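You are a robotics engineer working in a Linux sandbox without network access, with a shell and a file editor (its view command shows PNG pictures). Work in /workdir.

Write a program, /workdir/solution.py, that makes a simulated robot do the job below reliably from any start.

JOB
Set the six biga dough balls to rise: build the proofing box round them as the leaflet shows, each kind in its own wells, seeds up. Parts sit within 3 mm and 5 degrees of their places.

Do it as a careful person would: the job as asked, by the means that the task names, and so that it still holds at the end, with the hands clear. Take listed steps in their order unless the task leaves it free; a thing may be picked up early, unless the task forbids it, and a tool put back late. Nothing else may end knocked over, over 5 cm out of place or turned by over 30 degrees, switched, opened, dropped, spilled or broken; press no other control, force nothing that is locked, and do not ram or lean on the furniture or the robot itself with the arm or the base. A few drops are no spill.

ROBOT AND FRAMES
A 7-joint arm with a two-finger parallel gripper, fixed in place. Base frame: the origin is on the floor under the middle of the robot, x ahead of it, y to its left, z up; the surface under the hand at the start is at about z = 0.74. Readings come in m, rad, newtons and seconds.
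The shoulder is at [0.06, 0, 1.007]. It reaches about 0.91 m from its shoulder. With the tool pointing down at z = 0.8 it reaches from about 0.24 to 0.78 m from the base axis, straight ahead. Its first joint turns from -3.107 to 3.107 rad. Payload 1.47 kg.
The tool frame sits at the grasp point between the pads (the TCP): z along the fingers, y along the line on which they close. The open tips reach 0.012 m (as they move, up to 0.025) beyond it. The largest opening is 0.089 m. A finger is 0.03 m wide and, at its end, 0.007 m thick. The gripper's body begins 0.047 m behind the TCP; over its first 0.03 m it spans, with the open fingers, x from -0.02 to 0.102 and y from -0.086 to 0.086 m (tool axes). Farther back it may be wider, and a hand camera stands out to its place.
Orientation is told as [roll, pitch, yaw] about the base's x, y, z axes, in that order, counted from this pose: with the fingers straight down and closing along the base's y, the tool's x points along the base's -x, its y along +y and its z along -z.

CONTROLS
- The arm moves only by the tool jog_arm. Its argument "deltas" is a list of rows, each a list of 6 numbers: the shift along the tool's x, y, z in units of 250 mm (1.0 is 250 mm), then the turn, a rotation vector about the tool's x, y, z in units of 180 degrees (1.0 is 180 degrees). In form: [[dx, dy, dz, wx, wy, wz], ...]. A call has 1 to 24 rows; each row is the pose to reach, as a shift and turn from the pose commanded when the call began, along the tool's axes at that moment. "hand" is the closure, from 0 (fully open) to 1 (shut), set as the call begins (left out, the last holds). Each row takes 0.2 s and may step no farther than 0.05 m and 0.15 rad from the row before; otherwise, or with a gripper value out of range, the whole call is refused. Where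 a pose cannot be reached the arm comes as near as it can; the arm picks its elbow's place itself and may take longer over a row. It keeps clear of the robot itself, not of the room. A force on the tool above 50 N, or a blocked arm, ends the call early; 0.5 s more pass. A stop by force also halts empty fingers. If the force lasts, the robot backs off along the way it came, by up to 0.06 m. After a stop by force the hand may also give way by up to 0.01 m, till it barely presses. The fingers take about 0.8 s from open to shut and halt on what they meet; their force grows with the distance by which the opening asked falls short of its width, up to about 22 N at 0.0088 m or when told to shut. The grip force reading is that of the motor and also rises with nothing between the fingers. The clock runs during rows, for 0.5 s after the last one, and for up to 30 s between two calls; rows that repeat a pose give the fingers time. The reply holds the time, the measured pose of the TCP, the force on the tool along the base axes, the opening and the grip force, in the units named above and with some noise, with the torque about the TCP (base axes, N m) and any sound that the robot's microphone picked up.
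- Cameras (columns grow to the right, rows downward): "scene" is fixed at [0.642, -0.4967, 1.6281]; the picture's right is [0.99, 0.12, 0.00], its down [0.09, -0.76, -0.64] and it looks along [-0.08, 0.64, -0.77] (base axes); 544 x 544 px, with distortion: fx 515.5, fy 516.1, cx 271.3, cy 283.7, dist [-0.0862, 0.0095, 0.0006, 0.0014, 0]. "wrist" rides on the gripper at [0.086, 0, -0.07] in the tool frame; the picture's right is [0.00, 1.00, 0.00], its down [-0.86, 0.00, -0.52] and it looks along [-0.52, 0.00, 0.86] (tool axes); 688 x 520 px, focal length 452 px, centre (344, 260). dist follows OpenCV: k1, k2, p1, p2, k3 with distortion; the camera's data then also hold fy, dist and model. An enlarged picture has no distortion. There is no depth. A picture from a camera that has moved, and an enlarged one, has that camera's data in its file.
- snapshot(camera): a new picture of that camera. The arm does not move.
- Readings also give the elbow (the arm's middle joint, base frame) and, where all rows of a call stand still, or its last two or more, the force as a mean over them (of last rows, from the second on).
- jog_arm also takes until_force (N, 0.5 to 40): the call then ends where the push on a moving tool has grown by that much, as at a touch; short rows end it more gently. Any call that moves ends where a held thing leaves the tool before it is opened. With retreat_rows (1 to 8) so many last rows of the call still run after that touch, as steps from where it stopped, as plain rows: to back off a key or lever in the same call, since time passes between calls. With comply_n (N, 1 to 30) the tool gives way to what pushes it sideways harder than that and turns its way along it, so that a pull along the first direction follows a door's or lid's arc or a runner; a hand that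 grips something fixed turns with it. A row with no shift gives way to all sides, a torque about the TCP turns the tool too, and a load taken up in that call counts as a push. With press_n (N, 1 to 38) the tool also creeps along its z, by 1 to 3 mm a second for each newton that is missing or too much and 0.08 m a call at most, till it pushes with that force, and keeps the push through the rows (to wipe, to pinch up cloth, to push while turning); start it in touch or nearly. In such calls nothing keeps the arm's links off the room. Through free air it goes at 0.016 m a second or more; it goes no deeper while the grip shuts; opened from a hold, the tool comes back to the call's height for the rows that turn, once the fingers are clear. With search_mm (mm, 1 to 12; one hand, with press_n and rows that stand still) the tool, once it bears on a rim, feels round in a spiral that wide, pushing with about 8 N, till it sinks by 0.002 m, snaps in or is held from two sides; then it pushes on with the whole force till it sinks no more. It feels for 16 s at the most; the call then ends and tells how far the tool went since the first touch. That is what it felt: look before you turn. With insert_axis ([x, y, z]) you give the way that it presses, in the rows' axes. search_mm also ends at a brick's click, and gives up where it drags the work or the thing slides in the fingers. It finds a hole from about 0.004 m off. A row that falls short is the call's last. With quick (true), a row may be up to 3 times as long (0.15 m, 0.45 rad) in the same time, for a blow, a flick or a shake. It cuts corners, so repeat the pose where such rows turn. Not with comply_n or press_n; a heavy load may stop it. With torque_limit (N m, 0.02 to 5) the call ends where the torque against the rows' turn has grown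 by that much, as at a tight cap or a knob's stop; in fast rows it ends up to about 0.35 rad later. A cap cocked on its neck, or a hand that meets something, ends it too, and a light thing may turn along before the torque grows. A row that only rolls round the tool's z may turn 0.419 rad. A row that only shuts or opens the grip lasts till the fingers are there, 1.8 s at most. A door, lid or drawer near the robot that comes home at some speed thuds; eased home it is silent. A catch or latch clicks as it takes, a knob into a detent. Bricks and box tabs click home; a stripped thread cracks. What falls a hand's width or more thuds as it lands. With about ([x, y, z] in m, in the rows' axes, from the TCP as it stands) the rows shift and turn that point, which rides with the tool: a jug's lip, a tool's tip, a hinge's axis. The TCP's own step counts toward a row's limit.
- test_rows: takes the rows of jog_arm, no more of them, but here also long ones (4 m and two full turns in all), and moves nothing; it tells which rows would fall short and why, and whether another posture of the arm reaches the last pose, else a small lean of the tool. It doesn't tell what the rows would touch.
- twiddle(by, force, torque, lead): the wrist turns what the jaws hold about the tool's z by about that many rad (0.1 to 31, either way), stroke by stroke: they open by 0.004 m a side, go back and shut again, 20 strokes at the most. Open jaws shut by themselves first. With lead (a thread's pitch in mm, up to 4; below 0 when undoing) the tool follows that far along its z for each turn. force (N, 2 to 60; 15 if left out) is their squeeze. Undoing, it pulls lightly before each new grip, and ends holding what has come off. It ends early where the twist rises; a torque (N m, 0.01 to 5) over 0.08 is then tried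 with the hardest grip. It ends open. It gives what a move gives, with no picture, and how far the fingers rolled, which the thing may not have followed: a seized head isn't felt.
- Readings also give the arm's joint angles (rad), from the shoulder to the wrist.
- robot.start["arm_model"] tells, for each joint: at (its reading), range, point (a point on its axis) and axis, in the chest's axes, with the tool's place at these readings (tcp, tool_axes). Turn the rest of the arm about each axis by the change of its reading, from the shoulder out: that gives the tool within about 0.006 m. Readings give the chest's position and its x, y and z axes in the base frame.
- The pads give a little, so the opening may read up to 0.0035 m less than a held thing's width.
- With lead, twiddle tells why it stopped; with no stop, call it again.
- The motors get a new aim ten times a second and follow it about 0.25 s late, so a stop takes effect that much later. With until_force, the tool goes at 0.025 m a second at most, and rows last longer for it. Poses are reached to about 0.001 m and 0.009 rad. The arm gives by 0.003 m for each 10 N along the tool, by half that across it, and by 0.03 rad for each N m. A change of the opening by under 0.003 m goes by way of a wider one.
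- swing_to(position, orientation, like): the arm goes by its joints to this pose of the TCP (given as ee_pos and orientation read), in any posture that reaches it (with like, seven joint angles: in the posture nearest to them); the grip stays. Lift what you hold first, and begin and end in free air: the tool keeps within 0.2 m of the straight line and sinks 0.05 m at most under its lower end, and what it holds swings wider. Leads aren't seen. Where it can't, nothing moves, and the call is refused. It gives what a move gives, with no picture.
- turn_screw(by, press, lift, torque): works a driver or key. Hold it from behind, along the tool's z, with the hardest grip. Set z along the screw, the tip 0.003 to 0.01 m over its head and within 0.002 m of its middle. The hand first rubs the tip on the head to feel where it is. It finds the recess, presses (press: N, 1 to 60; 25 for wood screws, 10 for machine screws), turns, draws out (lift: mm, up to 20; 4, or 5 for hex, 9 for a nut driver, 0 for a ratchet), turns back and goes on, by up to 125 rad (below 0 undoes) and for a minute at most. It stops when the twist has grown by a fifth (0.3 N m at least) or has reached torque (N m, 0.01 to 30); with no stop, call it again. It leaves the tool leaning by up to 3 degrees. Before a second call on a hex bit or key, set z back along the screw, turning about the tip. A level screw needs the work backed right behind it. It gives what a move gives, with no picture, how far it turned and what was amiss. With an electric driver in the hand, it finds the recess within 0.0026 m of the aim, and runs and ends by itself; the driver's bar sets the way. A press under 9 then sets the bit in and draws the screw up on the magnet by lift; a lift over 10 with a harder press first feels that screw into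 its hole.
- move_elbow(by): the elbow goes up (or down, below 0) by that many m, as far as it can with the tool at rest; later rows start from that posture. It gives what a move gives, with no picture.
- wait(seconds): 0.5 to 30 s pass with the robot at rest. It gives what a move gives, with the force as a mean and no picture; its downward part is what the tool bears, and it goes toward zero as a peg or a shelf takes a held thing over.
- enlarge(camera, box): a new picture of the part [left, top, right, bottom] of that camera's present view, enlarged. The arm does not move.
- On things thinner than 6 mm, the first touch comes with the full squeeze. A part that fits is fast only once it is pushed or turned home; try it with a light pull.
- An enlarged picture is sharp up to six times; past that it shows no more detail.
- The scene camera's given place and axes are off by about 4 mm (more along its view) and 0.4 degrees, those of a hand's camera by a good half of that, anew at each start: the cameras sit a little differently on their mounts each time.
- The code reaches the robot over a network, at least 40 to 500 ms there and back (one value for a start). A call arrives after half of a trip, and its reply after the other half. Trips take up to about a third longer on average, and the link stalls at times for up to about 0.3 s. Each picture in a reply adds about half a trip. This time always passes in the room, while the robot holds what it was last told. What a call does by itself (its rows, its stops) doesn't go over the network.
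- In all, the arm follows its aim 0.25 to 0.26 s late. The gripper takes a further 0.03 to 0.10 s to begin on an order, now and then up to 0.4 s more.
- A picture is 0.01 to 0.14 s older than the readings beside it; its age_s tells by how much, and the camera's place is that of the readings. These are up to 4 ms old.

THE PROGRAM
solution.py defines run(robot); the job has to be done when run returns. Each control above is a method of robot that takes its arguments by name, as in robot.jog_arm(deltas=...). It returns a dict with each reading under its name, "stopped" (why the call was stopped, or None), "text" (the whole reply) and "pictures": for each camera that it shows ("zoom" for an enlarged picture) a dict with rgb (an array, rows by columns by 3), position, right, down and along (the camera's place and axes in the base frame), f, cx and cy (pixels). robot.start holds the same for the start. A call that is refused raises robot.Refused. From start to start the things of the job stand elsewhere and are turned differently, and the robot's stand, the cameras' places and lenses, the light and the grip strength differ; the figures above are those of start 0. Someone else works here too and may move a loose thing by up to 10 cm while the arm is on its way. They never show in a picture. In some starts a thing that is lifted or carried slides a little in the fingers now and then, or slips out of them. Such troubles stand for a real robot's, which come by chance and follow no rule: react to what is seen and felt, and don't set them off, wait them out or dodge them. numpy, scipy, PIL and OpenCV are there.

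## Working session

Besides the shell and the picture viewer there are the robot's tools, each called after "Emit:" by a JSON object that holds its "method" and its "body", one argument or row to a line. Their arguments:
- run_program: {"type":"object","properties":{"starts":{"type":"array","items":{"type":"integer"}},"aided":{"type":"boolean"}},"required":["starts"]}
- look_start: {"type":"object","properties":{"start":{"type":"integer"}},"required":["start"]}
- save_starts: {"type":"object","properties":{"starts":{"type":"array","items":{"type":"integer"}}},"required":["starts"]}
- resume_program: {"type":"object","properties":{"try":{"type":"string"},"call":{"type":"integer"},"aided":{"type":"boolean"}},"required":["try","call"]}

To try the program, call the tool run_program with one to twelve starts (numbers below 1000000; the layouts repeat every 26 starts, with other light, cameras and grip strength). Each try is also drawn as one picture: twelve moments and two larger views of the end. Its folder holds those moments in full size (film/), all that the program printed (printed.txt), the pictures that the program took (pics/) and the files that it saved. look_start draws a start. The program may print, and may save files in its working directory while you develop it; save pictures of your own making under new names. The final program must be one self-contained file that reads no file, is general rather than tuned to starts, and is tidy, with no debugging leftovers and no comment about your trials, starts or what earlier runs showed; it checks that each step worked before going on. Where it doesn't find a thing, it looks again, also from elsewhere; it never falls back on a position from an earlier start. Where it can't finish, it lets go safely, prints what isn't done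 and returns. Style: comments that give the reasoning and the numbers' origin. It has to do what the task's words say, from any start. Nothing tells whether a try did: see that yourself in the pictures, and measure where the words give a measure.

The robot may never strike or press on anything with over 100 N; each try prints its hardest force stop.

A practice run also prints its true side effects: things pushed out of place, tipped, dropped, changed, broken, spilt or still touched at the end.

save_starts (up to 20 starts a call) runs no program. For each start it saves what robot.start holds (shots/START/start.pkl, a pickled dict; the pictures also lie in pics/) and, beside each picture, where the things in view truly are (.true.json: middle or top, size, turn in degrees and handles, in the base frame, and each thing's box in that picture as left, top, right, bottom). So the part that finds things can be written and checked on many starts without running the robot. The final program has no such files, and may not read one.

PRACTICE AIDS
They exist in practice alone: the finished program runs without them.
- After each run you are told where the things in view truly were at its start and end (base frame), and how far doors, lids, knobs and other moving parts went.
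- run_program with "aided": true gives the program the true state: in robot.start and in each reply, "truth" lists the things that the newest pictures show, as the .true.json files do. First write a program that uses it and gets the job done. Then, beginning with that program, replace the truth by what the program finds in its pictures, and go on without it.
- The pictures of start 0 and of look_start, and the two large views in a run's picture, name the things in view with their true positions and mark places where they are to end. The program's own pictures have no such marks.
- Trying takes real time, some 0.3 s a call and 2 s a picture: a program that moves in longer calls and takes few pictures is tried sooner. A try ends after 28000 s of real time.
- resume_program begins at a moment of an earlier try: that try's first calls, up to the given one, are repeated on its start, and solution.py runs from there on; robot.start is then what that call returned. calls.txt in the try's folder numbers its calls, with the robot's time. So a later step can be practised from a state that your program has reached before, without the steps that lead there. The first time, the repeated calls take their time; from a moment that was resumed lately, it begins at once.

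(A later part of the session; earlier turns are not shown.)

```bash
cd /workdir/dev; cat src/60_kinds.py src/65_find.py src/70_cell.py
```

```text
# --------------------------------------------------------------------------------------
# Kinds of things, and how each is held
# --------------------------------------------------------------------------------------

class Grip:
    """A way to hold a part: the tool's pose in the part's frame, and the width held.

    The pads' middle line runs through point, and the tips end that far beyond it (mm).
    A hand that leans outward reaches farther, so a light part may be taken with the pads
    askew by some degrees; it turns flat to them as it comes free."""

    def __init__(self, point, beyond, width, yaw, pitch=0, roll=0, askew=0, cost=0.0):
        axes = tool_axes(yaw * DEG, pitch * DEG) @ turn((roll * DEG, 0, 0))
        self.width, self.cost = width * MM, cost + bool(askew) + abs(askew) / 10
        depth = beyond * MM - tip_depth(self.width)
        self.tool = pose(np.array(point) * MM + depth * axes[:, 2], axes)
        pivot = pose((0, 0, -depth))
        self.taking = self.tool @ pivot @ pose(axes=turn((askew * DEG, 0, 0))) @ inverse(pivot)


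def cross_grips(offsets, z, beyonds, width, askews):
    """Grips across a long part. offsets tell how far from its middle, towards the camera;
    the first is the best, as the camera then sees an end and the part hangs level."""
    return [Grip((-s * offset, 0, z), beyond, width, 90 - 90 * s, pitch, askew=askew,
                 cost=0.2 * (beyonds[0] - beyond) + abs(pitch) / 6 + abs(offset - offsets[0]) / 20)
            for offset, s, beyond, pitch, askew
            in itertools.product(offsets, (1, -1), beyonds, (0, 18, -18), askews)]


ASKEW = (0, 5, -5, 9, -9, 13, -13, 17, -17, 21, -21)

# Tints as ranges of log(red / green) and log(blue / green), both less the table's, and of
# how speckled the surface is. Measured on the parts, with a margin.
SPECK = 5.5 * MM            # the size of the dough's specks between the seeds
ANY = (-9, 9)
GREEN = ((-0.09, 0.08), (-0.1, 0.1), ANY)
PALE = ((0.09, 0.23), (0.11, 0.3), ANY)
STEELY = ((0.03, 0.23), (0.05, 0.33), ANY)      # steel also mirrors some of the table
WOODEN = ((0.24, 0.55), (-0.4, 0.03), ANY)
FLOURY = ((0.1, 0.5), (-0.3, 0.27), ANY)
BRICK_RED = ((0.57, 1), (-0.35, 0), ANY)
SKY_BLUE = ((-0.5, -0.08), (0.15, 0.55), ANY)
DOUGHY = ((0.1, 0.24), (0.02, 0.22), (-9, 0.04))
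BLUE_SEEDS = ((0.09, 0.25), (0.11, 0.36), (0.07, 9))
BROWN_SEEDS = ((0.27, 0.65), (-0.18, 0.15), (0.07, 9))


class Kind:
    """What is known of a kind of thing; lengths are given in mm.

    count   how many there are
    face    the height at which its tint shows from above
    turns   how many turns about its z leave it the same
    entry   how deep it goes into its seat
    doubt   how far a picture may misjudge its distance when it is held
    levels  the heights over the table at which it may stand
    floor   the height at which it comes to lie if it falls into the box
    The slacks tell how far a picture may correct its pose at rest and in the hand (mm, mrad)."""

    def __init__(self, name, count, shape, tint, face, grips=(), turns=2, entry=0, doubt=0.7,
                 levels=(0,), floor=None, rest_slack=(8, 8, 1, 2, 2, 80),
                 hand_slack=(4, 0.7, 3, 8, 60, 8)):
        self.name, self.count, self.shape, self.grips = name, count, shape, grips
        self.tint, self.face, self.entry, self.doubt = tint, face * MM, entry * MM, doubt * MM
        self.levels, self.floor = TABLE + np.array(levels) * MM, floor and TABLE + floor * MM
        self.turns = [level(0, 0, 0, 2 * np.pi * k / turns) for k in range(turns)]
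        self.rest_slack, self.hand_slack = np.array(rest_slack) * MM, np.array(hand_slack) * MM

    def proof(self, where):
        """The support that tells it from look-alikes."""
        if self.shape is BALL:
            return 0.45 if in_box(where) else 0.53
        # Lying down, so small a shape as the thermometer fits much by chance.
        return 0.6 if self.shape is THERMOMETER and tilt_of(where) > 30 * DEG else 0.45


class Thing:
    def __init__(self, kind):
        self.kind, self.where = kind, np.eye(4)
        self.home = self.where              # where it last stood on the table
        self.lost = True                    # where is not to be trusted
        self.tumbled = False                # it has left the hand elsewhere than in its seat
        self.host = self.seat = None        # the thing that it has been set in, and its place there

    def rides_on(self, other):
        return self.host is not None and (self.host is other or self.host.rides_on(other))

    @property
    def cloud(self):
        return apply(self.where, self.kind.shape.cloud)


def ball_kind(name, tint):
    """Steep grips, through the ball's middle, serve to turn an overturned one up again."""
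    holds = [(z, pitch, roll, cost) for pitch in (0, 12, 24, 30, 36, 45, -12, -24)
             for z, roll, cost in ((12, 0, 0), (16, 0, 0.3), (18.5, 0, 1), (18.5, 11, 1.3), (18.5, -11, 1.3))]
    holds += [(17.5, s * pitch, 0, 2) for pitch in range(45, 181, 10) for s in (1, -1)]
    grips = [Grip((0, 0, z), 3, 48, yaw, pitch, roll, cost=cost)
             for yaw in range(0, 360, 15) for z, pitch, roll, cost in holds]
    return Kind(f"{name} dough ball", 2, BALL, tint, 26, grips, turns=24, levels=(6,), floor=48,
                rest_slack=(8, 8, 8, 0, 0, 0))


def thermometer_grips():
    """The head is held by its rim, leaning so that the camera sees the stem from the side.

    Where the head lies flat, on the block or on its face, only the pads' lower corners reach
    down to the rim. Held by its faces it cannot go into the lid, but it can be fetched from
    far out."""
    grips = []
    for yaw in range(0, 360, 15):
        heading = turn(UP * yaw * DEG)
        grips += [Grip((0, 0, 65), beyond, 42, yaw, -lean, cost=(11 - beyond) / 4)
                  for lean in (0, 15, 27, 36, 45, 54, 72, 90, 105, 120) for beyond in (11, 7)]
        for lean in (15, 27, 36, 45, 54):
            # The middle of the tips, with the corner 5 mm past the axis and 2 mm clear.
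            out, up = 16 * np.cos(lean * DEG) - 5, 16 * np.sin(lean * DEG) + 2
            grips += [Grip(heading @ (out, 0, 58.5 + up), 0, 42, yaw, -lean, cost=2.5),
                      Grip(heading @ (out, 0, 71.8 - up), 0, 42, yaw, lean - 180, cost=2.5)]
        for roll, askew in itertools.product((90, -90), (0, 12, -12, 22, -22, 32, -32)):
            grips.append(Grip(heading @ (0, 13 * np.sign(roll), 65), 8, 13, yaw, roll=roll,
                              askew=askew, cost=1))
    return grips


def pane_kind(name, shape):
    """The camera stands 86 mm out from the fingers and has to see the pane's end face. Grips
    nearer to the end, or leaning along the pane, reach farther where the stand is askew."""
    grips = [Grip((s * (from_end - shape.box[1, 0] / MM), 0, 92), 18, 5, 90 - 90 * s, pitch, cost=cost)
             for from_end, pitch, cost in ((72, 0, 0), (48, 0, 0.5), (48, -18, 1)) for s in (1, -1)]
    return Kind(name, 2, shape, SKY_BLUE, 94, grips, entry=98, levels=(8,),
                rest_slack=(8, 8, 1, 20, 4, 80))


K_BASE = Kind("proofing box base", 1, BASE, PALE, 20)
K_TILE = Kind("terracotta warming tile", 1, TILE, BRICK_RED, 14,
              cross_grips((0, 14, -14, 28, -28), 11, (7, 4), 54, ASKEW[:5]), entry=6, floor=22)
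K_RAIL = Kind("wooden rail", 2, RAIL, WOODEN, 14,
              cross_grips((24, 50, -10), 14, (4, 2), 14, ASKEW), entry=10, floor=24)
K_PAN = Kind("roll pan", 1, PAN, PALE, 20,
             [Grip((x, s * 72, 9), 0, 2, yaw, cost=abs(x) / 30)
              for x in (0, -25, 25) for s in (1, -1) for yaw in (0, 180)],
             floor=40, hand_slack=(4, 1.5, 3, 60, 40, 15))
FLOURED = ball_kind("floured", DOUGHY)
POPPY = ball_kind("poppy seed", BLUE_SEEDS)
FLAX = ball_kind("flax seed", BROWN_SEEDS)
SEEDED = (POPPY, FLAX)
K_LONG = pane_kind("long side pane", LONG_PANE)
K_SHORT = pane_kind("short side pane", SHORT_PANE)
PANES = (K_LONG, K_SHORT)
K_LID = Kind("proofing box lid", 1, LID, SKY_BLUE, 13,
             [Grip((0, 0, 28), 10.5 - abs(pitch) / 6, 34.4, yaw, pitch,
                   cost=0.3 * (yaw % 180 == 0) + abs(pitch) / 10)
              for yaw in range(0, 360, 90) for pitch in (0, 18, -18)],
             entry=8, floor=116, hand_slack=(4, 1, 3, 20, 60, 60))
K_THERMOMETER = Kind("dial thermometer", 1, THERMOMETER, STEELY, 68, thermometer_grips(),
                     turns=24, entry=58.5, doubt=3, levels=(-47, 6.5), floor=76,
                     rest_slack=(8, 8, 4, 150, 150, 150), hand_slack=(4, 1, 4, 40, 150, 40))
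K_RACK = Kind("pane stand", 1, RACK, None, 32)      # hidden by the panes, and told by them
K_BLOCK = Kind("thermometer block", 1, BLOCK, WOODEN, 45, turns=4)
K_BOARD = Kind("floured board", 1, BOARD, FLOURY, 12)
K_LEAFLET = Kind("leaflet", 1, LEAFLET, PALE, 10, turns=1)

# The order in which things are looked for: those found first rule out look-alikes.
KINDS = (K_BASE, K_PAN, K_LID, K_TILE, K_LEAFLET, K_LONG, K_SHORT, K_RACK, K_RAIL,
         POPPY, FLAX, FLOURED, K_BOARD, K_BLOCK, K_THERMOMETER)


# --------------------------------------------------------------------------------------
# Finding things
# --------------------------------------------------------------------------------------

CELL = 4 * MM               # the grid of the maps that show the table from above


def likeness(view, tint, scale):
    """From 0 to 1, how well each pixel fits a tint; scale is in pixels per metre."""
    hues, specks = view.hues - view.lens.cast, 0
    if tint[2] != ANY:
        grey = view.log[..., 1]
        specks = blurred(np.minimum(grey - despeckled(grey, SPECK * scale), 0.3), 3 * MM * scale)
        hues = blurred(hues, 2 * MM * scale)
    match = np.prod([np.clip(np.minimum(value - low, high - value) / 0.04 + 0.5, 0, 1)
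                     * np.ones_like(view.free, np.float32)
                     for value, (low, high) in zip((hues[..., 0], hues[..., 1], specks), tint)], 0)
    # Floured dough is the brightest thing on the table; where it is overexposed, it has no hue.
    return np.maximum(match, (view.rgb.max(2) > 248) & (tint is DOUGHY))


class Overhead:
    """A part of the table as seen from straight above, pieced together from views."""

    def __init__(self, views, outline):
        """outline holds points on the table; things are looked for within their hull."""
        self.views, self.corner = views, outline.min(0) - 0.1
        self.size = tuple(int(side / CELL) for side in outline.max(0) + 0.1 - self.corner)
        self.within = self.region(outline)

    def region(self, outline):
        mask = np.zeros(self.size[::-1], np.uint8)
        return cv2.fillConvexPoly(mask, cv2.convexHull(self.cells(outline)), 1)

    def cells(self, points):
        return ((points[..., :2] - self.corner) / CELL).round().astype(np.int32)

    def place(self, column, row):
        return self.corner + CELL * np.array([column, row]).T

    def bare_table(self):
        """Points at which the views show the table's green; stray green elsewhere is left out."""
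        green = cv2.erode(np.uint8(self.map(GREEN, TABLE) > 0.2), np.ones((3, 3), np.uint8))
        _, patch = cv2.connectedComponents(cv2.dilate(green, np.ones((21, 21), np.uint8)))
        if not green.any():
            raise Trouble("the table is not seen")
        return self.place(*np.nonzero(green & (patch == np.bincount(patch[green > 0]).argmax()))[::-1])

    def map(self, tint, z, known=()):
        """+0.5 where the views show the tint at height z, -0.5 where not, 0 where unseen.

        Pixels that show a known thing count against the tint, but only a little, as that
        thing may be hiding the one looked for."""
        total = 0
        cells = np.array([[CELL, 0, self.corner[0]], [0, CELL, self.corner[1]], [0, 0, z], [0, 0, 1]])
        for view in self.views:
            taken = view.cover([*known, *view.load])
            match = likeness(view, tint, view.focal[0] / (view.eye[2] - z)) * (1 - taken) - 0.5
            weight = view.free * (1 - np.float32(0.8) * taken)
            lens = np.vstack([np.c_[np.diag(view.focal), view.centre], (0, 0, 1)])
            total += cv2.warpPerspective(np.dstack([match * weight, weight]).astype(np.float32),
                                         lens @ inverse(view.camera)[:3] @ cells, self.size,
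                                         flags=cv2.INTER_LINEAR | cv2.WARP_INVERSE_MAP)
        return total[..., 0] / np.maximum(total[..., 1], 0.2)

    def sightings(self, kind, z, known, most, within):
        """(score, pose) where the kind's footprint has its tint and the surroundings do not."""
        tinted = self.map(kind.tint, z + kind.face, known)
        radius = np.hypot(*kind.shape.corners.T[:2]).max()
        half = int(radius / CELL) + 5
        yaws = np.arange(0, 2 * np.pi / len(kind.turns), max(2 * CELL / radius, 4 * DEG))
        scores = []
        for yaw in yaws:
            inside = np.zeros((2 * half + 1,) * 2, np.uint8)
            for solid in kind.shape.solids:
                flat = apply(level(0, 0, 0, yaw), solid.corners)[:, :2] / CELL + half
                cv2.fillConvexPoly(inside, cv2.convexHull((16 * flat).astype(np.int32)), 1, shift=4)
            around = cv2.dilate(inside, np.ones((7, 7), np.uint8)) - inside
            if kind is K_THERMOMETER:       # lying down, its head fills only the middle
                inside = cv2.erode(inside, np.ones((5, 5), np.uint8))
            kernel = np.float32(inside / inside.sum() - around / around.sum())
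            scores.append(cv2.filter2D(tinted, -1, kernel, borderType=cv2.BORDER_CONSTANT))
        best, which, found = np.max(scores, 0) * within, np.argmax(scores, 0), []
        while len(found) < most and best.max() > 0.1:
            row, column = np.unravel_index(best.argmax(), best.shape)
            found.append((best.max(), level(*self.place(column, row), z, yaws[which[row, column]])))
            span = np.maximum(0.9 * kind.shape.box[1, :2], 0.02)
            spent = apply(found[-1][1], [(*span * c, 0) for c in CORNERS])
            cv2.fillConvexPoly(best, self.cells(spent), 0)
        return found

    def identify(self, kind, figure, known, count, box=None):
        """The poses of up to count things of a kind, with the shape figure, the surest first.

        known lists the (shape, pose) of other things. With box, the base's pose, they are
        also looked for in the box."""
        carrier = {BALL: BOARD, THERMOMETER: BLOCK}.get(kind.shape)
        areas = [(z, self.within, [p for p in known if p[0] is not carrier]) for z in kind.levels]
        if box is not None and kind.floor:
            areas.append((kind.floor, self.region(apply(box, BASE.corners)),
                          [p for p in known if p[0] is kind.shape]))
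        spare = 10 if kind is FLOURED else 2        # flour and steel have the same tint
        matches = []
        for z, within, masks in areas:
            for tinted, where in self.sightings(kind, z, masks, count + spare, within):
                matches.append((tinted, pin_down(kind, figure, where, self.views, known)))
        found = []
        for tinted, match in sorted(matches, key=lambda m: -m[0] - 2 * m[1].support):
            note("   cand", kind.name, tinted, match.support, match.where[:3, 3] / MM)
            if match.support > kind.proof(match.where) \
                    and all(distance(match.where, w) > 0.03 for w in found):
                found.append(match.where)
        return found[:count]


def thermometer_rests(x, y, z=TABLE):
    """The ways in which the thermometer can lie on a surface with its head over a point: on
    its rim and its stem's tip, on its rim alone, and on its face."""
    for tilt, height, headings in ((72, 22, 24), (90, 21, 24), (180, 6.5, 1)):
        for k in range(headings):
            axes = turn(UP * 2 * np.pi * k / headings) @ turn((0, tilt * DEG, 0))
            yield pose(np.array([x, y, z + height * MM]) - axes @ THERMOMETER_HEAD, axes)


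def lies_over(where):
    """Whether a thing lies on its side, rather than standing on either end."""
    return abs(where[2, 2]) < 0.8


def locate_thermometer(where, views, hiding):
    """The height of its head tells whether it lies on the table or the lid, or stands in its block."""
    x, y, z = apply(where, THERMOMETER_HEAD)
    rests = thermometer_rests(x, y, TABLE if z < TABLE + 0.1 else TABLE + LID_TOP * MM)
    if 0.05 < z - TABLE < 0.1:
        rests, hiding = [level(x, y, TABLE + 6.5 * MM)], hiding + [(BLOCK, level(x, y, TABLE))]
    tried = [search(THERMOMETER, rest, views[-3:], (14 * MM, 14 * MM, 0), hiding, finest=2 * MM)
             for rest in rests]
    fits = [fit(THERMOMETER, t.where, views, np.r_[3, 3, 2, lies_over(t.where) * np.r_[40, 40, 150]] * MM,
                3 * MM, hiding, pose(apply(t.where, THERMOMETER_HEAD)))
            for t in sorted(tried, key=lambda t: -t.support)[:6]]
    return max(fits, key=lambda f: f.support)


def pin_down(kind, figure, where, views, hiding):
    """Matches a kind's edges to the views, from a sighting that may be a centimetre off."""
    views = [view for view in views if view.shows(apply(where, kind.shape.corners)).mean() > 0.2]
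    if not views:
        return Fit(where, 0, 0)
    if kind.shape is BALL:
        return locate_ball(where, views, (14 * MM, 14 * MM, 6 * MM), hiding)
    if kind is K_THERMOMETER:
        return locate_thermometer(where, views, hiding)
    # What has fallen into the box may lie across its ridges.
    slack = kind.rest_slack * (2, 2, 1, 0, 0, 1) + in_box(where) * np.array([0, 0, 5, 100, 100, 0]) * MM
    if kind is K_LEAFLET and where[:2, 1] @ where[:2, 3] < 0:       # it faces the robot
        where = where @ level(0, 0, 0, np.pi)
    if kind in PANES or kind is K_LEAFLET:
        # These stand tall, so their tint hardly tells where they end.
        where, spans = level(*where[:3, 3], yaw_of(where)), (0.04 if kind in PANES else 0.12, 0.004, 0)
        for reach in (10 * MM,) if kind in PANES else (40 * MM, 15 * MM):
            where = fit(kind.shape, where, views, slack * (0, 1, 0, 0, 0, 1), reach, hiding, where).where
        where = search(kind.shape, where, views, spans, hiding, where[:3, :3], 2 * MM).where
    for reach in np.array((12, 8, 4) if in_box(where) else (5, 3) if kind in PANES else (12, 4)) * MM:
        found = fit(figure, where, views, slack, reach, hiding, level(*where[:3, 3], yaw_of(where)))
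        where = found.where
    return found


# --------------------------------------------------------------------------------------
# Getting about without touching anything
# --------------------------------------------------------------------------------------

CAMERA_AT = np.array([0.086, 0, -0.07])    # the hand's camera in the tool frame
CAMERA_LEAN = 31.1 * DEG                   # between its line of sight and the fingers
OVERHEAD = 15 * MM                         # room kept over the tallest part on the way


def looking_at(target, reach, yaw, pitch=CAMERA_LEAN):
    """The tool's pose that puts target in the middle of the picture."""
    axes = tool_axes(yaw, pitch)
    sight = axes @ np.array([-np.sin(CAMERA_LEAN), 0, np.cos(CAMERA_LEAN)])
    return pose(np.asarray(target) - reach * sight - axes @ CAMERA_AT, axes)


def backed(tool, by):
    return shifted(tool, -by * tool[:3, 2])


def lean_of(tool):
    return np.arccos(np.clip(-tool[2, 2], -1, 1))


def box_corners(boxes):
    pick = np.array(list(itertools.product((0, 1), repeat=3)))
    return boxes[:, pick, (0, 1, 2)].reshape(-1, 3)


def box_distance(points, boxes):
    """The least distance between any point and any box."""
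    outside = np.maximum(boxes[:, :1] - points, points - boxes[:, 1:])
    return np.sqrt(np.square(np.maximum(outside, 0)).sum(2).min(initial=1.0))


class Cell:
    """The arm, its camera, and what is known to stand on the table."""

    def __init__(self, robot):
        self.robot, self.arm, self.lens = robot, Arm(robot), Lens()
        self.things = [Thing(kind) for kind in KINDS for _ in range(kind.count)]
        self.held = self.in_hand = None     # the thing held, and its pose in the tool frame
        self.table = np.zeros((0, 2))       # points at which the table has been seen bare
        self.walls = np.zeros((0, 3))       # each row times (x, y, 1) is the distance from one

    def picture(self):
        view = View({**self.arm.reading, **self.robot.snapshot(camera="wrist")}, "wrist", self.lens)
        if self.held:
            view.load = [(self.held.kind.shape, view.tool @ self.in_hand)]
        return view

    def others(self, thing):
        return [t for t in self.things if t is not thing and t is not self.held]

    def obstacles(self, besides=None, near=None):
        cloud = np.vstack([np.zeros((0, 3))] + [t.cloud for t in self.others(besides)])
        return cloud if near is None else cloud[np.hypot(*(cloud - near[:3, 3]).T[:2]) < 0.35]

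    def from_walls(self, points):
        return (points[:, :2] @ self.walls[:, :2].T + self.walls[:, 2]).min(1, initial=1.0)

    def room(self, tool, gap, cloud, laden=False):
        """How far the hand, and what it holds if laden, is from table, walls and cloud."""
        boxes = hand_boxes(gap)
        corners = apply(tool, box_corners(boxes))
        near = ((cloud > corners.min(0) - 0.03) & (cloud < corners.max(0) + 0.03)).all(1)
        least = min(corners[:, 2].min() - TABLE, self.from_walls(corners).min(),
                    box_distance(apply(inverse(tool), cloud[near]), boxes))
        if laden and self.held:
            shape, where = self.held.kind.shape, tool @ self.in_hand
            least = min(least, self.from_walls(apply(where, shape.corners)).min(),
                        box_distance(apply(inverse(where), cloud), shape.box[None]))
        return least

    def ceiling(self):
        """The height above which there is nothing but the leaflet."""
        tops = [(t.kind.shape.corners @ t.where[2, :3]).max() + t.where[2, 3] for t in self.things
                if t.kind is not K_LEAFLET and t is not self.held]
        return max(tops + [TABLE + POST_TOP * MM]) + OVERHEAD

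    def aloft(self, tool, gap, laden):
        """The pose from which the hand can travel: over a load, or back along the fingers."""
        corners = box_corners(hand_boxes(gap))
        if laden and self.held:
            corners = np.vstack([corners, apply(self.in_hand, self.held.kind.shape.corners)])
        short = max(self.ceiling() - apply(tool, corners)[:, 2].min(), 0)
        aside = np.zeros(2) if laden and self.held else tool[:2, 2] / tool[2, 2]
        way = np.r_[aside / max(np.linalg.norm(aside) / 0.7, 1), 1]
        return self.arm.within_reach(shifted(tool, short * way)) if short else tool

    def goes_straight(self, start, goal):
        """Large parts are carried level and in a line; the joints' own way is surer otherwise."""
        return self.held is not None and max(lean_of(start), lean_of(goal)) < 10 * DEG

    def leg(self, start, goal):
        """Poses on the way from start to goal."""
        first, last = self.arm.posture(start), self.arm.posture(goal)
        if last is None:
            return None
        first = self.arm.joints if first is None else first
        shares = np.linspace(0, 1, int(np.abs(last - first).max() / 0.15) + 6)[1:-1]
        poses = [self.arm.forward(first + s * (last - first))[0] for s in shares]
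        if self.goes_straight(start, goal):
            for s, p in zip(shares, poses):
                p[:3, 3] = start[:3, 3] + s * (goal[:3, 3] - start[:3, 3])
        return poses

    def rise(self):
        up = self.aloft(self.arm.aim, self.arm.gap, True)
        if distance(up, self.arm.aim) > 2 * MM:
            self.arm.move(up, step=0.025)

    def travel(self, goal):
        """Goes to a pose aloft: directly, or by a point higher up and nearer to the robot."""
        self.rise()
        start, cloud = self.arm.aim, self.obstacles()
        (a, _), (b, _) = self.arm.bearing(start[:3, 3]), self.arm.bearing(goal[:3, 3])
        routes = [[goal]] + [[raised(start, up), raised(goal, up), goal] for up in (0.03, 0.07)]
        for radius, up, p in itertools.product((0.45, 0.36), (0.04, 0.12), (goal, start)):
            z = max(start[2, 3], goal[2, 3]) + up
            via = pose(self.arm.pivots[0] * (1, 1, 0) + turn(UP * (a + b) / 2) @ (radius, 0, z),
                       tool_axes(yaw_of(p)))
            routes.append([via, goal])
        for route in routes:
            legs = [self.leg(*ends) for ends in zip([start] + route, route)]
            if all(leg is not None and all(self.room(p, self.arm.gap, cloud, True) > 10 * MM
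                                           for p in leg) for leg in legs):
                for leg, p in zip(legs, route):
                    try:
                        if self.goes_straight(self.arm.aim, p):
                            self.arm.move(p, spin=self.arm.spin_to(p))
                        else:
                            self.arm.swing(p)
                    except self.robot.Refused:      # the robot found no way of its own
                        note("REFUSED", self.arm.joints, self.arm.posture(p))
                        self.arm.move(*leg, p)
                return
        raise Trouble("no free way for the hand")

    def look_at(self, target, reach, heading=None, pitch=CAMERA_LEAN):
        """Takes a picture of target, as nearly from the wanted side and slant as there is room."""
        arm, cloud = self.arm, self.obstacles()
        self.rise()
        if not self.held and arm.asked_gap < FULL_GAP - 3 * MM:
            arm.set_gap(FULL_GAP)
        heading = yaw_of(arm.aim) if heading is None else heading
        tips = np.arange(-3, 2) * 0.25
        if self.held and self.held.kind.shape.radius > 0.06:
            pitch, tips = 0, (0, 0.12, -0.12)       # a large part would twist out of a tilted hand
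        changes = sorted(itertools.product(np.arange(-8, 8) * np.pi / 8, tips),
                         key=lambda c: abs(c[0]) + 3 * abs(c[1]))
        for turned, tipped in changes:
            tool = looking_at(target, reach, heading + turned, pitch + tipped)
            tool = raised(tool, self.aloft(tool, arm.gap, True)[2, 3] - tool[2, 3])
            if arm.posture(tool) is not None and self.room(tool, arm.gap, cloud, True) > 25 * MM:
                self.travel(tool)
                return self.picture()
        raise Trouble("no place to look from")
```

```bash
cd /workdir/dev; cat src/75_watch.py src/90_job.py
```

```text
# --------------------------------------------------------------------------------------
# Keeping track of where things are
# --------------------------------------------------------------------------------------

HOST_SLACK = (2 * MM, 2 * MM, 0, 0, 0, 0.008)       # for what has been measured well before
WORKSPACE = np.array([(-0.5, -1.1), (1.2, 1.1)])    # a little more than the arm can reach


class Missing(Trouble):
    def __init__(self, thing):
        super().__init__(f"the {thing.kind.name} is not where it was")
        self.thing = thing


def upright_frame(p):
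    """The same pose of a round thing, spun about its own axis so that its y is level."""
    axis = p[:3, 2]
    return pose(p[:3, 3], turn(UP * np.arctan2(axis[1], axis[0])) @ turn((0, tilt_of(p), 0)))


def walls_behind(table, robot):
    """The table stands in a corner of the room: walls rise at its far side and its left end."""
    angle = cv2.minAreaRect(np.float32(table))[2] * DEG
    sides = [turn(UP * (angle + k * np.pi / 2))[:2, :2].T for k in range(4)]
    far, left = max(sides, key=lambda s: s[0] @ (table.mean(0) - robot))
    return np.array([(*-side, (table @ side).max()) for side in (far, left)])


class Watcher(Cell):
    fruitless = 0                           # how often the whole table was searched in vain

    def one(self, kind):
        return next(t for t in self.things if t.kind is kind)

    def in_the_way(self, thing):
        return [(t.kind.shape, t.where) for t in self.others(thing)
                if not (t.lost or t.rides_on(thing))]

    def figure(self, thing):
        """The shape by which a thing is matched, as it is filled by now."""
        riders = [(t.kind.shape, inverse(thing.where) @ t.where) for t in self.things if t.rides_on(thing)]
        return Filled(thing.kind.shape, riders) if riders else thing.kind.shape

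    def relocate(self, thing, where):
        """Notes a thing's new pose; what sits in it has come along."""
        for other in self.things:
            if other.rides_on(thing):
                other.where = where @ inverse(thing.where) @ other.where
        thing.where = upright_frame(where) if lies_over(where) else where

    def match(self, thing, where, views, reach, slack=None, sure=0.0):
        """Measures a thing near a pose; None if it is not there. sure asks for more support."""
        if slack is None:
            # What sits in its seat has a known height.
            slack = thing.kind.rest_slack * (1, 1, not thing.host, 1, 1, 1)
            slack[3:] *= thing.kind is not K_THERMOMETER or lies_over(where)
        if thing.kind.shape is BALL:
            found = locate_ball(where, views, slack[:3], self.in_the_way(thing))
            return found.where if found.firm > 0.95 * thing.kind.proof(where) + sure / 3 else None
        # Seen from above, the base's upper and lower edges lie only 3 mm apart, so a match
        # right where it should be is preferred to one that is about as good.
        fits = [fit(self.figure(thing), where, views, slack, r, self.in_the_way(thing),
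                    level(*where[:3, 3], yaw_of(where)))
                for r in [1.5 * MM] * (thing.kind is K_BASE) + [reach]]
        found = fits[0] if fits[0].support > fits[-1].support - 0.08 else fits[-1]
        return found.where if found.support > 0.4 + sure and found.firm > 0.2 + sure else None

    def refit(self, thing, views, reach=6 * MM, slack=None, sure=0.0):
        """Measures a thing anew; if it is not quite where it was, looks round there first."""
        where = self.match(thing, thing.where, views, reach, slack, sure)
        if where is None:
            near = search(self.figure(thing), thing.where, views[-1:], (0.014, 0.014, 0),
                          self.in_the_way(thing), finest=1 * MM, by_hue=in_box(thing.where))
            where = self.match(thing, near.where, views[-1:], reach, sure=max(sure, 0.2))
        if where is None:
            raise Missing(thing)
        self.relocate(thing, where)

    def size_up(self, ball):
        """Looks at a ball from three sides to see how it lies."""
        middle = apply(ball.where, BALL.middle)
        facing = self.arm.bearing(middle)[0] + np.pi
        views = [self.look_at(middle, 0.24, facing + side, CAMERA_LEAN - slant * DEG)
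                 for side, slant in ((-1.2, 40), (1.2, 40), (np.pi, 30))]
        found = lean_ball(ball.where, views, self.in_the_way(ball), ball.kind in SEEDED)
        if found.support < ball.kind.proof(ball.where):
            raise Missing(ball)
        self.relocate(ball, found.where)

    def survey(self, offset):
        """Pictures from straight above, along two arcs round the robot as far as the table goes.

        Walls may stand at its far edges, so the hand stays 0.1 m inside the part already seen."""
        arm, views = self.arm, []
        foot = arm.pivots[0] * (1, 1, 0)
        first = arm.bearing(self.robot.start["ee_pos"])[0] + offset
        spots = [foot + turn(UP * (first + 0.38 * k)) @ (radius, 0, TABLE)
                 for k in sorted(range(-7, 8), key=abs) for radius in (0.42, 0.66)]
        open_spots = [0]
        while open_spots:
            spot = spots.pop(open_spots[0])
            try:
                views.append(self.look_at(spot, 0.54, arm.bearing(spot)[0] + np.pi))
            except Trouble:
                if not views:
                    raise
            self.lens.balance(views)
            bare = Overhead(views, WORKSPACE).bare_table()
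            self.table = np.unique(np.vstack([self.table, bare]), axis=0)
            sides = ConvexHull(self.table).equations
            sides[:, 2] += 0.1 * (sides @ (*foot[:2], 1) < 0)
            open_spots = sorted((k for k, s in enumerate(spots) if (sides @ (*s[:2], 1)).max() < 0),
                                key=lambda k: np.linalg.norm(spots[k] - spot))
        self.walls = walls_behind(self.table, foot[:2])
        return views

    def seek(self, things, views, outline):
        """Looks in the views for those of the things that are lost, within an outline on the table."""
        overhead, base, block = Overhead(views, outline), self.one(K_BASE), self.one(K_BLOCK)
        for kind in KINDS:
            lost = [t for t in things if t.kind is kind and t.lost]
            if kind is K_RACK:
                self.place_stand()
            if not (lost and kind.tint):
                continue
            box = base.where if not base.lost and distance(lost[0].where, base.where) < 0.25 else None
            clues = self.figure(lost[0]), self.in_the_way(lost[0]), len(lost), box
            found = overhead.identify(kind, *clues)
            if not found and kind in SEEDED and any(t.tumbled for t in lost):
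                found = overhead.identify(FLOURED, *clues)      # overturned, it shows plain dough
            for thing, where in zip(lost, found):
                # Of the turns that look alike, the one nearest to how it stood.
                where = min((where @ turned for turned in kind.turns),
                            key=lambda p: abs(wrap(yaw_of(p) - yaw_of(thing.where))))
                self.relocate(thing, where)
                thing.lost, thing.host, thing.seat = False, None, None
                if kind is K_THERMOMETER and block.lost and tilt_of(where) < 30 * DEG:
                    block.where, block.lost = level(*where[:2, 3], TABLE), False    # hidden by the dial
                note("FOUND", kind.name, where[:3, 3] / MM, yaw_of(where) / DEG, tilt_of(where) / DEG)

    def loose_panes(self):
        return [t for t in self.others(None) if t.kind in PANES and not (t.lost or t.host)]

    def place_stand(self):
        stand, panes = self.one(K_RACK), [t.where for t in self.loose_panes()]
        if len(panes) == 4:
            stand.where, stand.lost = level(*np.mean(panes, 0)[:2, 3], TABLE, yaw_of(panes[0])), False

    def confirm(self, views):
        """Measures anew all that stands loose; what is in view but not in its place is lost."""
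        for thing in self.others(None):
            if thing.kind.tint and not (thing.lost or thing.host):
                found = pin_down(thing.kind, self.figure(thing), thing.where, views, self.in_the_way(thing))
                if found.support > thing.kind.proof(found.where):
                    self.relocate(thing, found.where)
                elif found.support:
                    note("LOST", thing.kind.name, found.support)
                    thing.lost = True

    def take_stock(self):
        """Looks over the whole table, if need be a second time from other places."""
        views = []
        for offset in (0, 0.19):
            views += self.survey(offset)
            self.confirm(views)
            self.seek(self.things, views, self.table)
            if not any(t.lost for t in self.things if t.kind.grips or t.kind is K_BASE):
                break
        return views

    def look_round(self, thing, place):
        """Looks for a thing near a place. Another worker moves it by 0.1 m at most."""
        point = apply(place, thing.kind.shape.middle)
        near = self.table[np.hypot(*(self.table - point[:2]).T) < 0.25]
        facing, views = self.arm.bearing(point)[0] + np.pi, []
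        for side, slant in ((0, 0), (1.3, 20), (-1.3, 20), (np.pi, 10)):
            views.append(self.look_at(point, 0.28 + thing.kind.shape.radius, facing + side,
                                      CAMERA_LEAN - slant * DEG))
            if len(views) > 1:
                self.seek([thing], views, np.vstack([near, point[:2]]))
                if not thing.lost:
                    return

    def find(self, *kinds):
        """Makes sure that all things of these kinds are known."""
        for thing in [t for kind in kinds for t in self.things if t.kind is kind]:
            if thing.lost and thing.where[2, 3] > 0:        # it has been seen before
                self.look_round(thing, thing.where)
            if thing.lost and thing.kind is FLOURED and not self.one(K_BOARD).lost:
                self.look_round(thing, self.one(K_BOARD).where)     # white on white, from near
            if thing.lost:
                self.take_stock()
            if thing.lost:
                self.fruitless += 1
                raise Trouble(f"a {thing.kind.name} is nowhere to be seen")

    def calibrate(self, views):
        """Fits the camera's mounting to the base, seen from all round."""
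        base = self.one(K_BASE)
        middle = base.where[:3, 3] + 0.05 * UP
        facing = self.arm.bearing(middle)[0] + np.pi
        close = [self.look_at(middle, 0.33, facing + side, CAMERA_LEAN - slant * DEG)
                 for side, slant in ((-2.2, 15), (-1, 35), (0, 0), (1, 35), (2.2, 15))]
        base.where = level(*base.where[:2, 3], TABLE, yaw_of(base.where))
        for reach in (8 * MM, 3 * MM):
            base.where = fit(BASE, base.where, views + close, (0.01, 0.01, 0.002, 0, 0, 0.05),
                             reach, lens_slack=[0.003] * 3 + [0.006] * 3).where
        if any(self.match(base, base.where, [view], 3 * MM, HOST_SLACK) is None for view in close):
            self.lens.fix = np.eye(4)
            raise Missing(base)
        for thing in self.others(base):
            if not thing.lost and thing.kind.grips and thing.kind is not K_THERMOMETER:
                found = pin_down(thing.kind, thing.kind.shape, thing.where, views + close, self.in_the_way(thing))
                thing.where = found.where if found.support > 0.45 else thing.where


# --------------------------------------------------------------------------------------
# The job
# --------------------------------------------------------------------------------------

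def seat_at(x, y, z, yaw=0):
    return level(x * MM, y * MM, z * MM, yaw * DEG)


def well(column, row):
    return seat_at(column * WELL_X, row * WELL_Y, WELL_FLOOR)


# The leaflet's steps as (part, what takes it, its seat there). The tile goes in before the
# rails of the same step, which would leave the fingers no room.
STEPS = [(K_TILE, K_BASE, seat_at(0, 0, PLATE_TOP)),
         (K_RAIL, K_BASE, seat_at(0, 50, PLATE_TOP)), (K_RAIL, K_BASE, seat_at(0, -50, PLATE_TOP)),
         (K_PAN, K_BASE, seat_at(0, 0, PAN_LEVEL)),
         (FLOURED, K_PAN, well(0, 1)), (FLOURED, K_PAN, well(0, -1)),
         (POPPY, K_PAN, well(1, 1)), (POPPY, K_PAN, well(-1, -1)),
         (FLAX, K_PAN, well(-1, 1)), (FLAX, K_PAN, well(1, -1)),
         (K_LONG, K_BASE, seat_at(0, 85.5, PLATE_TOP)),
         (K_LONG, K_BASE, seat_at(0, -85.5, PLATE_TOP)),
         (K_SHORT, K_BASE, seat_at(115.5, 0, PLATE_TOP, 90)),
         (K_SHORT, K_BASE, seat_at(-115.5, 0, PLATE_TOP, 90)),
         (K_LID, K_BASE, seat_at(0, 0, POST_TOP - 8)),
         (K_THERMOMETER, K_LID, seat_at(0, 0, KNOB_TOP - 58.5))]


class Job(Builder):
    drawn = 0.0                             # how far the pane stand has been drawn nearer
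    missed = None                           # the thing that was last missed

    def set_stand(self):
        """A pane can only be drawn straight out of its slot, and an upright hand may not
        reach the far ones. Then the stand is slid nearer by its nearest pane, and slid back
        before the last panes leave it."""
        arm, panes = self.arm, self.loose_panes()
        handle = min(panes, key=lambda t: arm.bearing(t.where[:3, 3])[1])
        inward = turn(UP * yaw_of(handle.where))[:, 1]
        inward *= np.sign(inward @ (arm.pivots[0] - handle.where[:3, 3]))

        def grips(pane, drawn):
            where = shifted(pane.where, inward * (drawn - self.drawn))
            return [grip for grip in pane.kind.grips if self.reaches(where @ grip.tool)]

        needed = next((d for d in np.arange(0, 0.13, 0.01) if all(grips(t, d) for t in panes)), 0)
        if needed > self.drawn + 2 * MM or (needed < self.drawn - 0.015 and len(panes) <= 2):
            needed += 5 * MM * (needed > 0)
            grip = self.choose_grip(handle, handle.where, [handle.where], grips(handle, needed))
            if not grip:
                raise Bump("there is no way to slide the pane stand")
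            self.grasp(handle, grip)
            start = arm.tool
            arm.jog(Arm.line(arm.aim, shifted(arm.aim, inward * (needed - self.drawn)), 5 * MM),
                    until_force=15)
            slid = inward @ (arm.tool - start)[:3, 3]
            note("slid", slid / MM, needed / MM)
            self.drawn += slid
            for thing in panes + [self.one(K_RACK)]:
                thing.where = shifted(thing.where, inward * slid)
            self.open_and_leave(grip.width + APPROACH_PLAY)

    def fetch(self, kind, host, seat):
        """Takes a part of this kind, in a grip in which it can be set in its seat. Where
        there is none, the part is first laid down in a handier way."""
        goal = host.where @ seat
        loose = [t for t in self.things if t.kind is kind]
        loose = [t for t in loose if t.seat is seat] or [t for t in loose if not t.host]
        # One that has fallen into the box goes first. The outer panes go before the inner
        # ones, as the stand tips and jams when its last pane is drawn from an end.
        loose.sort(key=lambda t: (distance(t.where, host.where) > 0.13,
                                  -distance(t.where, self.one(K_RACK).where)))
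        if kind in PANES and not loose[0].host:
            self.set_stand()
        for thing in loose:
            if kind.shape is BALL:
                self.size_up(thing)
            grip = self.choose_grip(thing, thing.where, [goal])
            if grip:
                return self.take(thing, grip)
        for thing in loose:
            if kind.shape is BALL:          # as nearly upright as one grip can turn it
                choices = [self.resting_places(thing, tilt * DEG) for tilt in (0, *range(25, 181, 15))]
            else:
                choices = [[p for p in self.resting_places(thing) if self.choose_grip(thing, p, [goal])]]
            for places in choices:
                grip = self.choose_grip(thing, thing.where, places)
                if grip:
                    note("lay", tilt_of(thing.where) / DEG, tilt_of(places[0]) / DEG, lean_of(thing.where @ grip.taking) / DEG)
                    self.take(thing, grip)
                    self.lay_down(places)
                    raise Trouble(f"the {kind.name} had to be laid down first")
        raise Bump(f"there is no way to take the {kind.name}")

    def misfit(self, thing, views):
        """What is wrong with how a part sits, if anything, with a margin on the 3 mm and 5 degrees."""
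        self.refit(thing.host, views, 3 * MM, HOST_SLACK)
        place = thing.host.where @ thing.seat
        # A height needs two views. A ball that is over its well's middle lies on its floor.
        rise = 3 if len(views) > 1 and thing.kind.shape is not BALL else 0
        slack = thing.kind.rest_slack * (1, 1, rise, 1, 1, 1)
        self.refit(thing, views, slack=slack)
        off = inverse(place) @ thing.where
        skew = abs(wrap(yaw_of(off), np.pi)) if len(thing.kind.turns) == 2 else 0
        note("check", off[:3, 3] / MM, skew / DEG, tilt_of(off) / DEG)
        if np.hypot(*off[:2, 3]) > 2.3 * MM or abs(off[2, 3]) > 2.5 * MM or skew > 2 * DEG:
            return f"the {thing.kind.name} lies {np.linalg.norm(off[:3, 3]) / MM:.1f} mm off"
        if thing.kind in SEEDED and seeded_side(apply(thing.where, BALL.middle), views)[2] < np.cos(20 * DEG):
            return f"the {thing.kind.name} lies askew"

    def check(self, thing):
        """Looks whether the part lies in its place: from where the hand is and, if that
        leaves a doubt, from two sides. A ball is only measured well from straight above;
        the lid hides the base from there."""
        place = thing.where
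        middle = apply(place, thing.kind.shape.middle)
        views = [self.look_at(middle, 0.2) if thing.kind.shape is BALL else self.picture()]
        try:
            if thing.kind is not K_LID and not self.misfit(thing, views):
                return
        except Missing:
            pass
        self.relocate(thing, place)
        facing = self.arm.bearing(middle)[0] + np.pi
        views = [self.look_at(middle, 0.28, facing + side, CAMERA_LEAN - 20 * DEG)
                 for side in (-1.2, 1.2)] + views * (thing.kind.shape is BALL)
        fault = self.misfit(thing, views)
        if fault:
            raise Trouble(fault)

    def recover(self, trouble):
        print(f"Trying again: {trouble}.")
        note("TROUBLE", trouble)
        if self.held and not self.holds():
            thing, self.held = self.held, None
            thing.where = at_height(self.arm.tool @ self.in_hand, TABLE)
            thing.lost = thing.tumbled = True
        elif self.held and isinstance(trouble, BadGrip) and self.held.kind not in PANES:
            self.lay_down(self.resting_places(self.held))
        if isinstance(trouble, Missing):
            # What sits in the box has most likely been moved along with it.
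            along = trouble.thing.host and trouble.thing is not self.missed
            (self.one(K_BASE) if along else trouble.thing).lost = True
            self.missed = trouble.thing
        if isinstance(trouble, Bump):
            self.take_stock()

    def persist(self, action, *arguments):
        """Tries an action until it works. After two hard knocks something unseen is in the
        way, and going on would do harm."""
        trouble = None
        for _ in range(8):
            try:
                if trouble:
                    self.recover(trouble)
                return action(*arguments)
            except (Trouble, self.robot.Refused) as caught:
                trouble = caught
            if self.arm.knocks >= 2 or self.fruitless >= 2:
                break
        raise Trouble(trouble)

    def get_ready(self):
        views = [] if len(self.walls) else self.take_stock()
        self.find(K_BASE)
        self.calibrate(views)

    def put(self, kind, host, seat):
        self.find(K_BASE, host.kind, kind)
        if not self.held:
            self.fetch(kind, host, seat)
        thing = self.held
        self.set_down(host, seat)
        self.check(thing)

    def step(self, kind, host_kind, seat):
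        if kind is K_THERMOMETER:
            self.one(kind).lost = True      # from high up, its thin stem was hardly seen
        self.persist(self.put, kind, self.one(host_kind), seat)

    def stand_back(self):
        """Puts down what is still held, a pane in its stand, and lifts the hand clear."""
        if self.held and self.holds():
            pane = self.held.kind in PANES
            self.lay_down([self.held.home] if pane else self.resting_places(self.held))
        self.held = None
        self.rise()
        self.arm.move(self.arm.within_reach(raised(self.arm.aim, 0.05)))


def run(robot):
    job, done = Job(robot), 0
    try:
        job.persist(job.get_ready)
        for step in STEPS:
            job.step(*step)
            done += 1
        print("The proofing box is built round the six dough balls.")
    except Trouble as trouble:
        print(f"Giving up: {trouble}.")
        print("Not in place: " + ", ".join(kind.name for kind, _, _ in STEPS[done:]) + ".")
    finally:
        job.stand_back()
```

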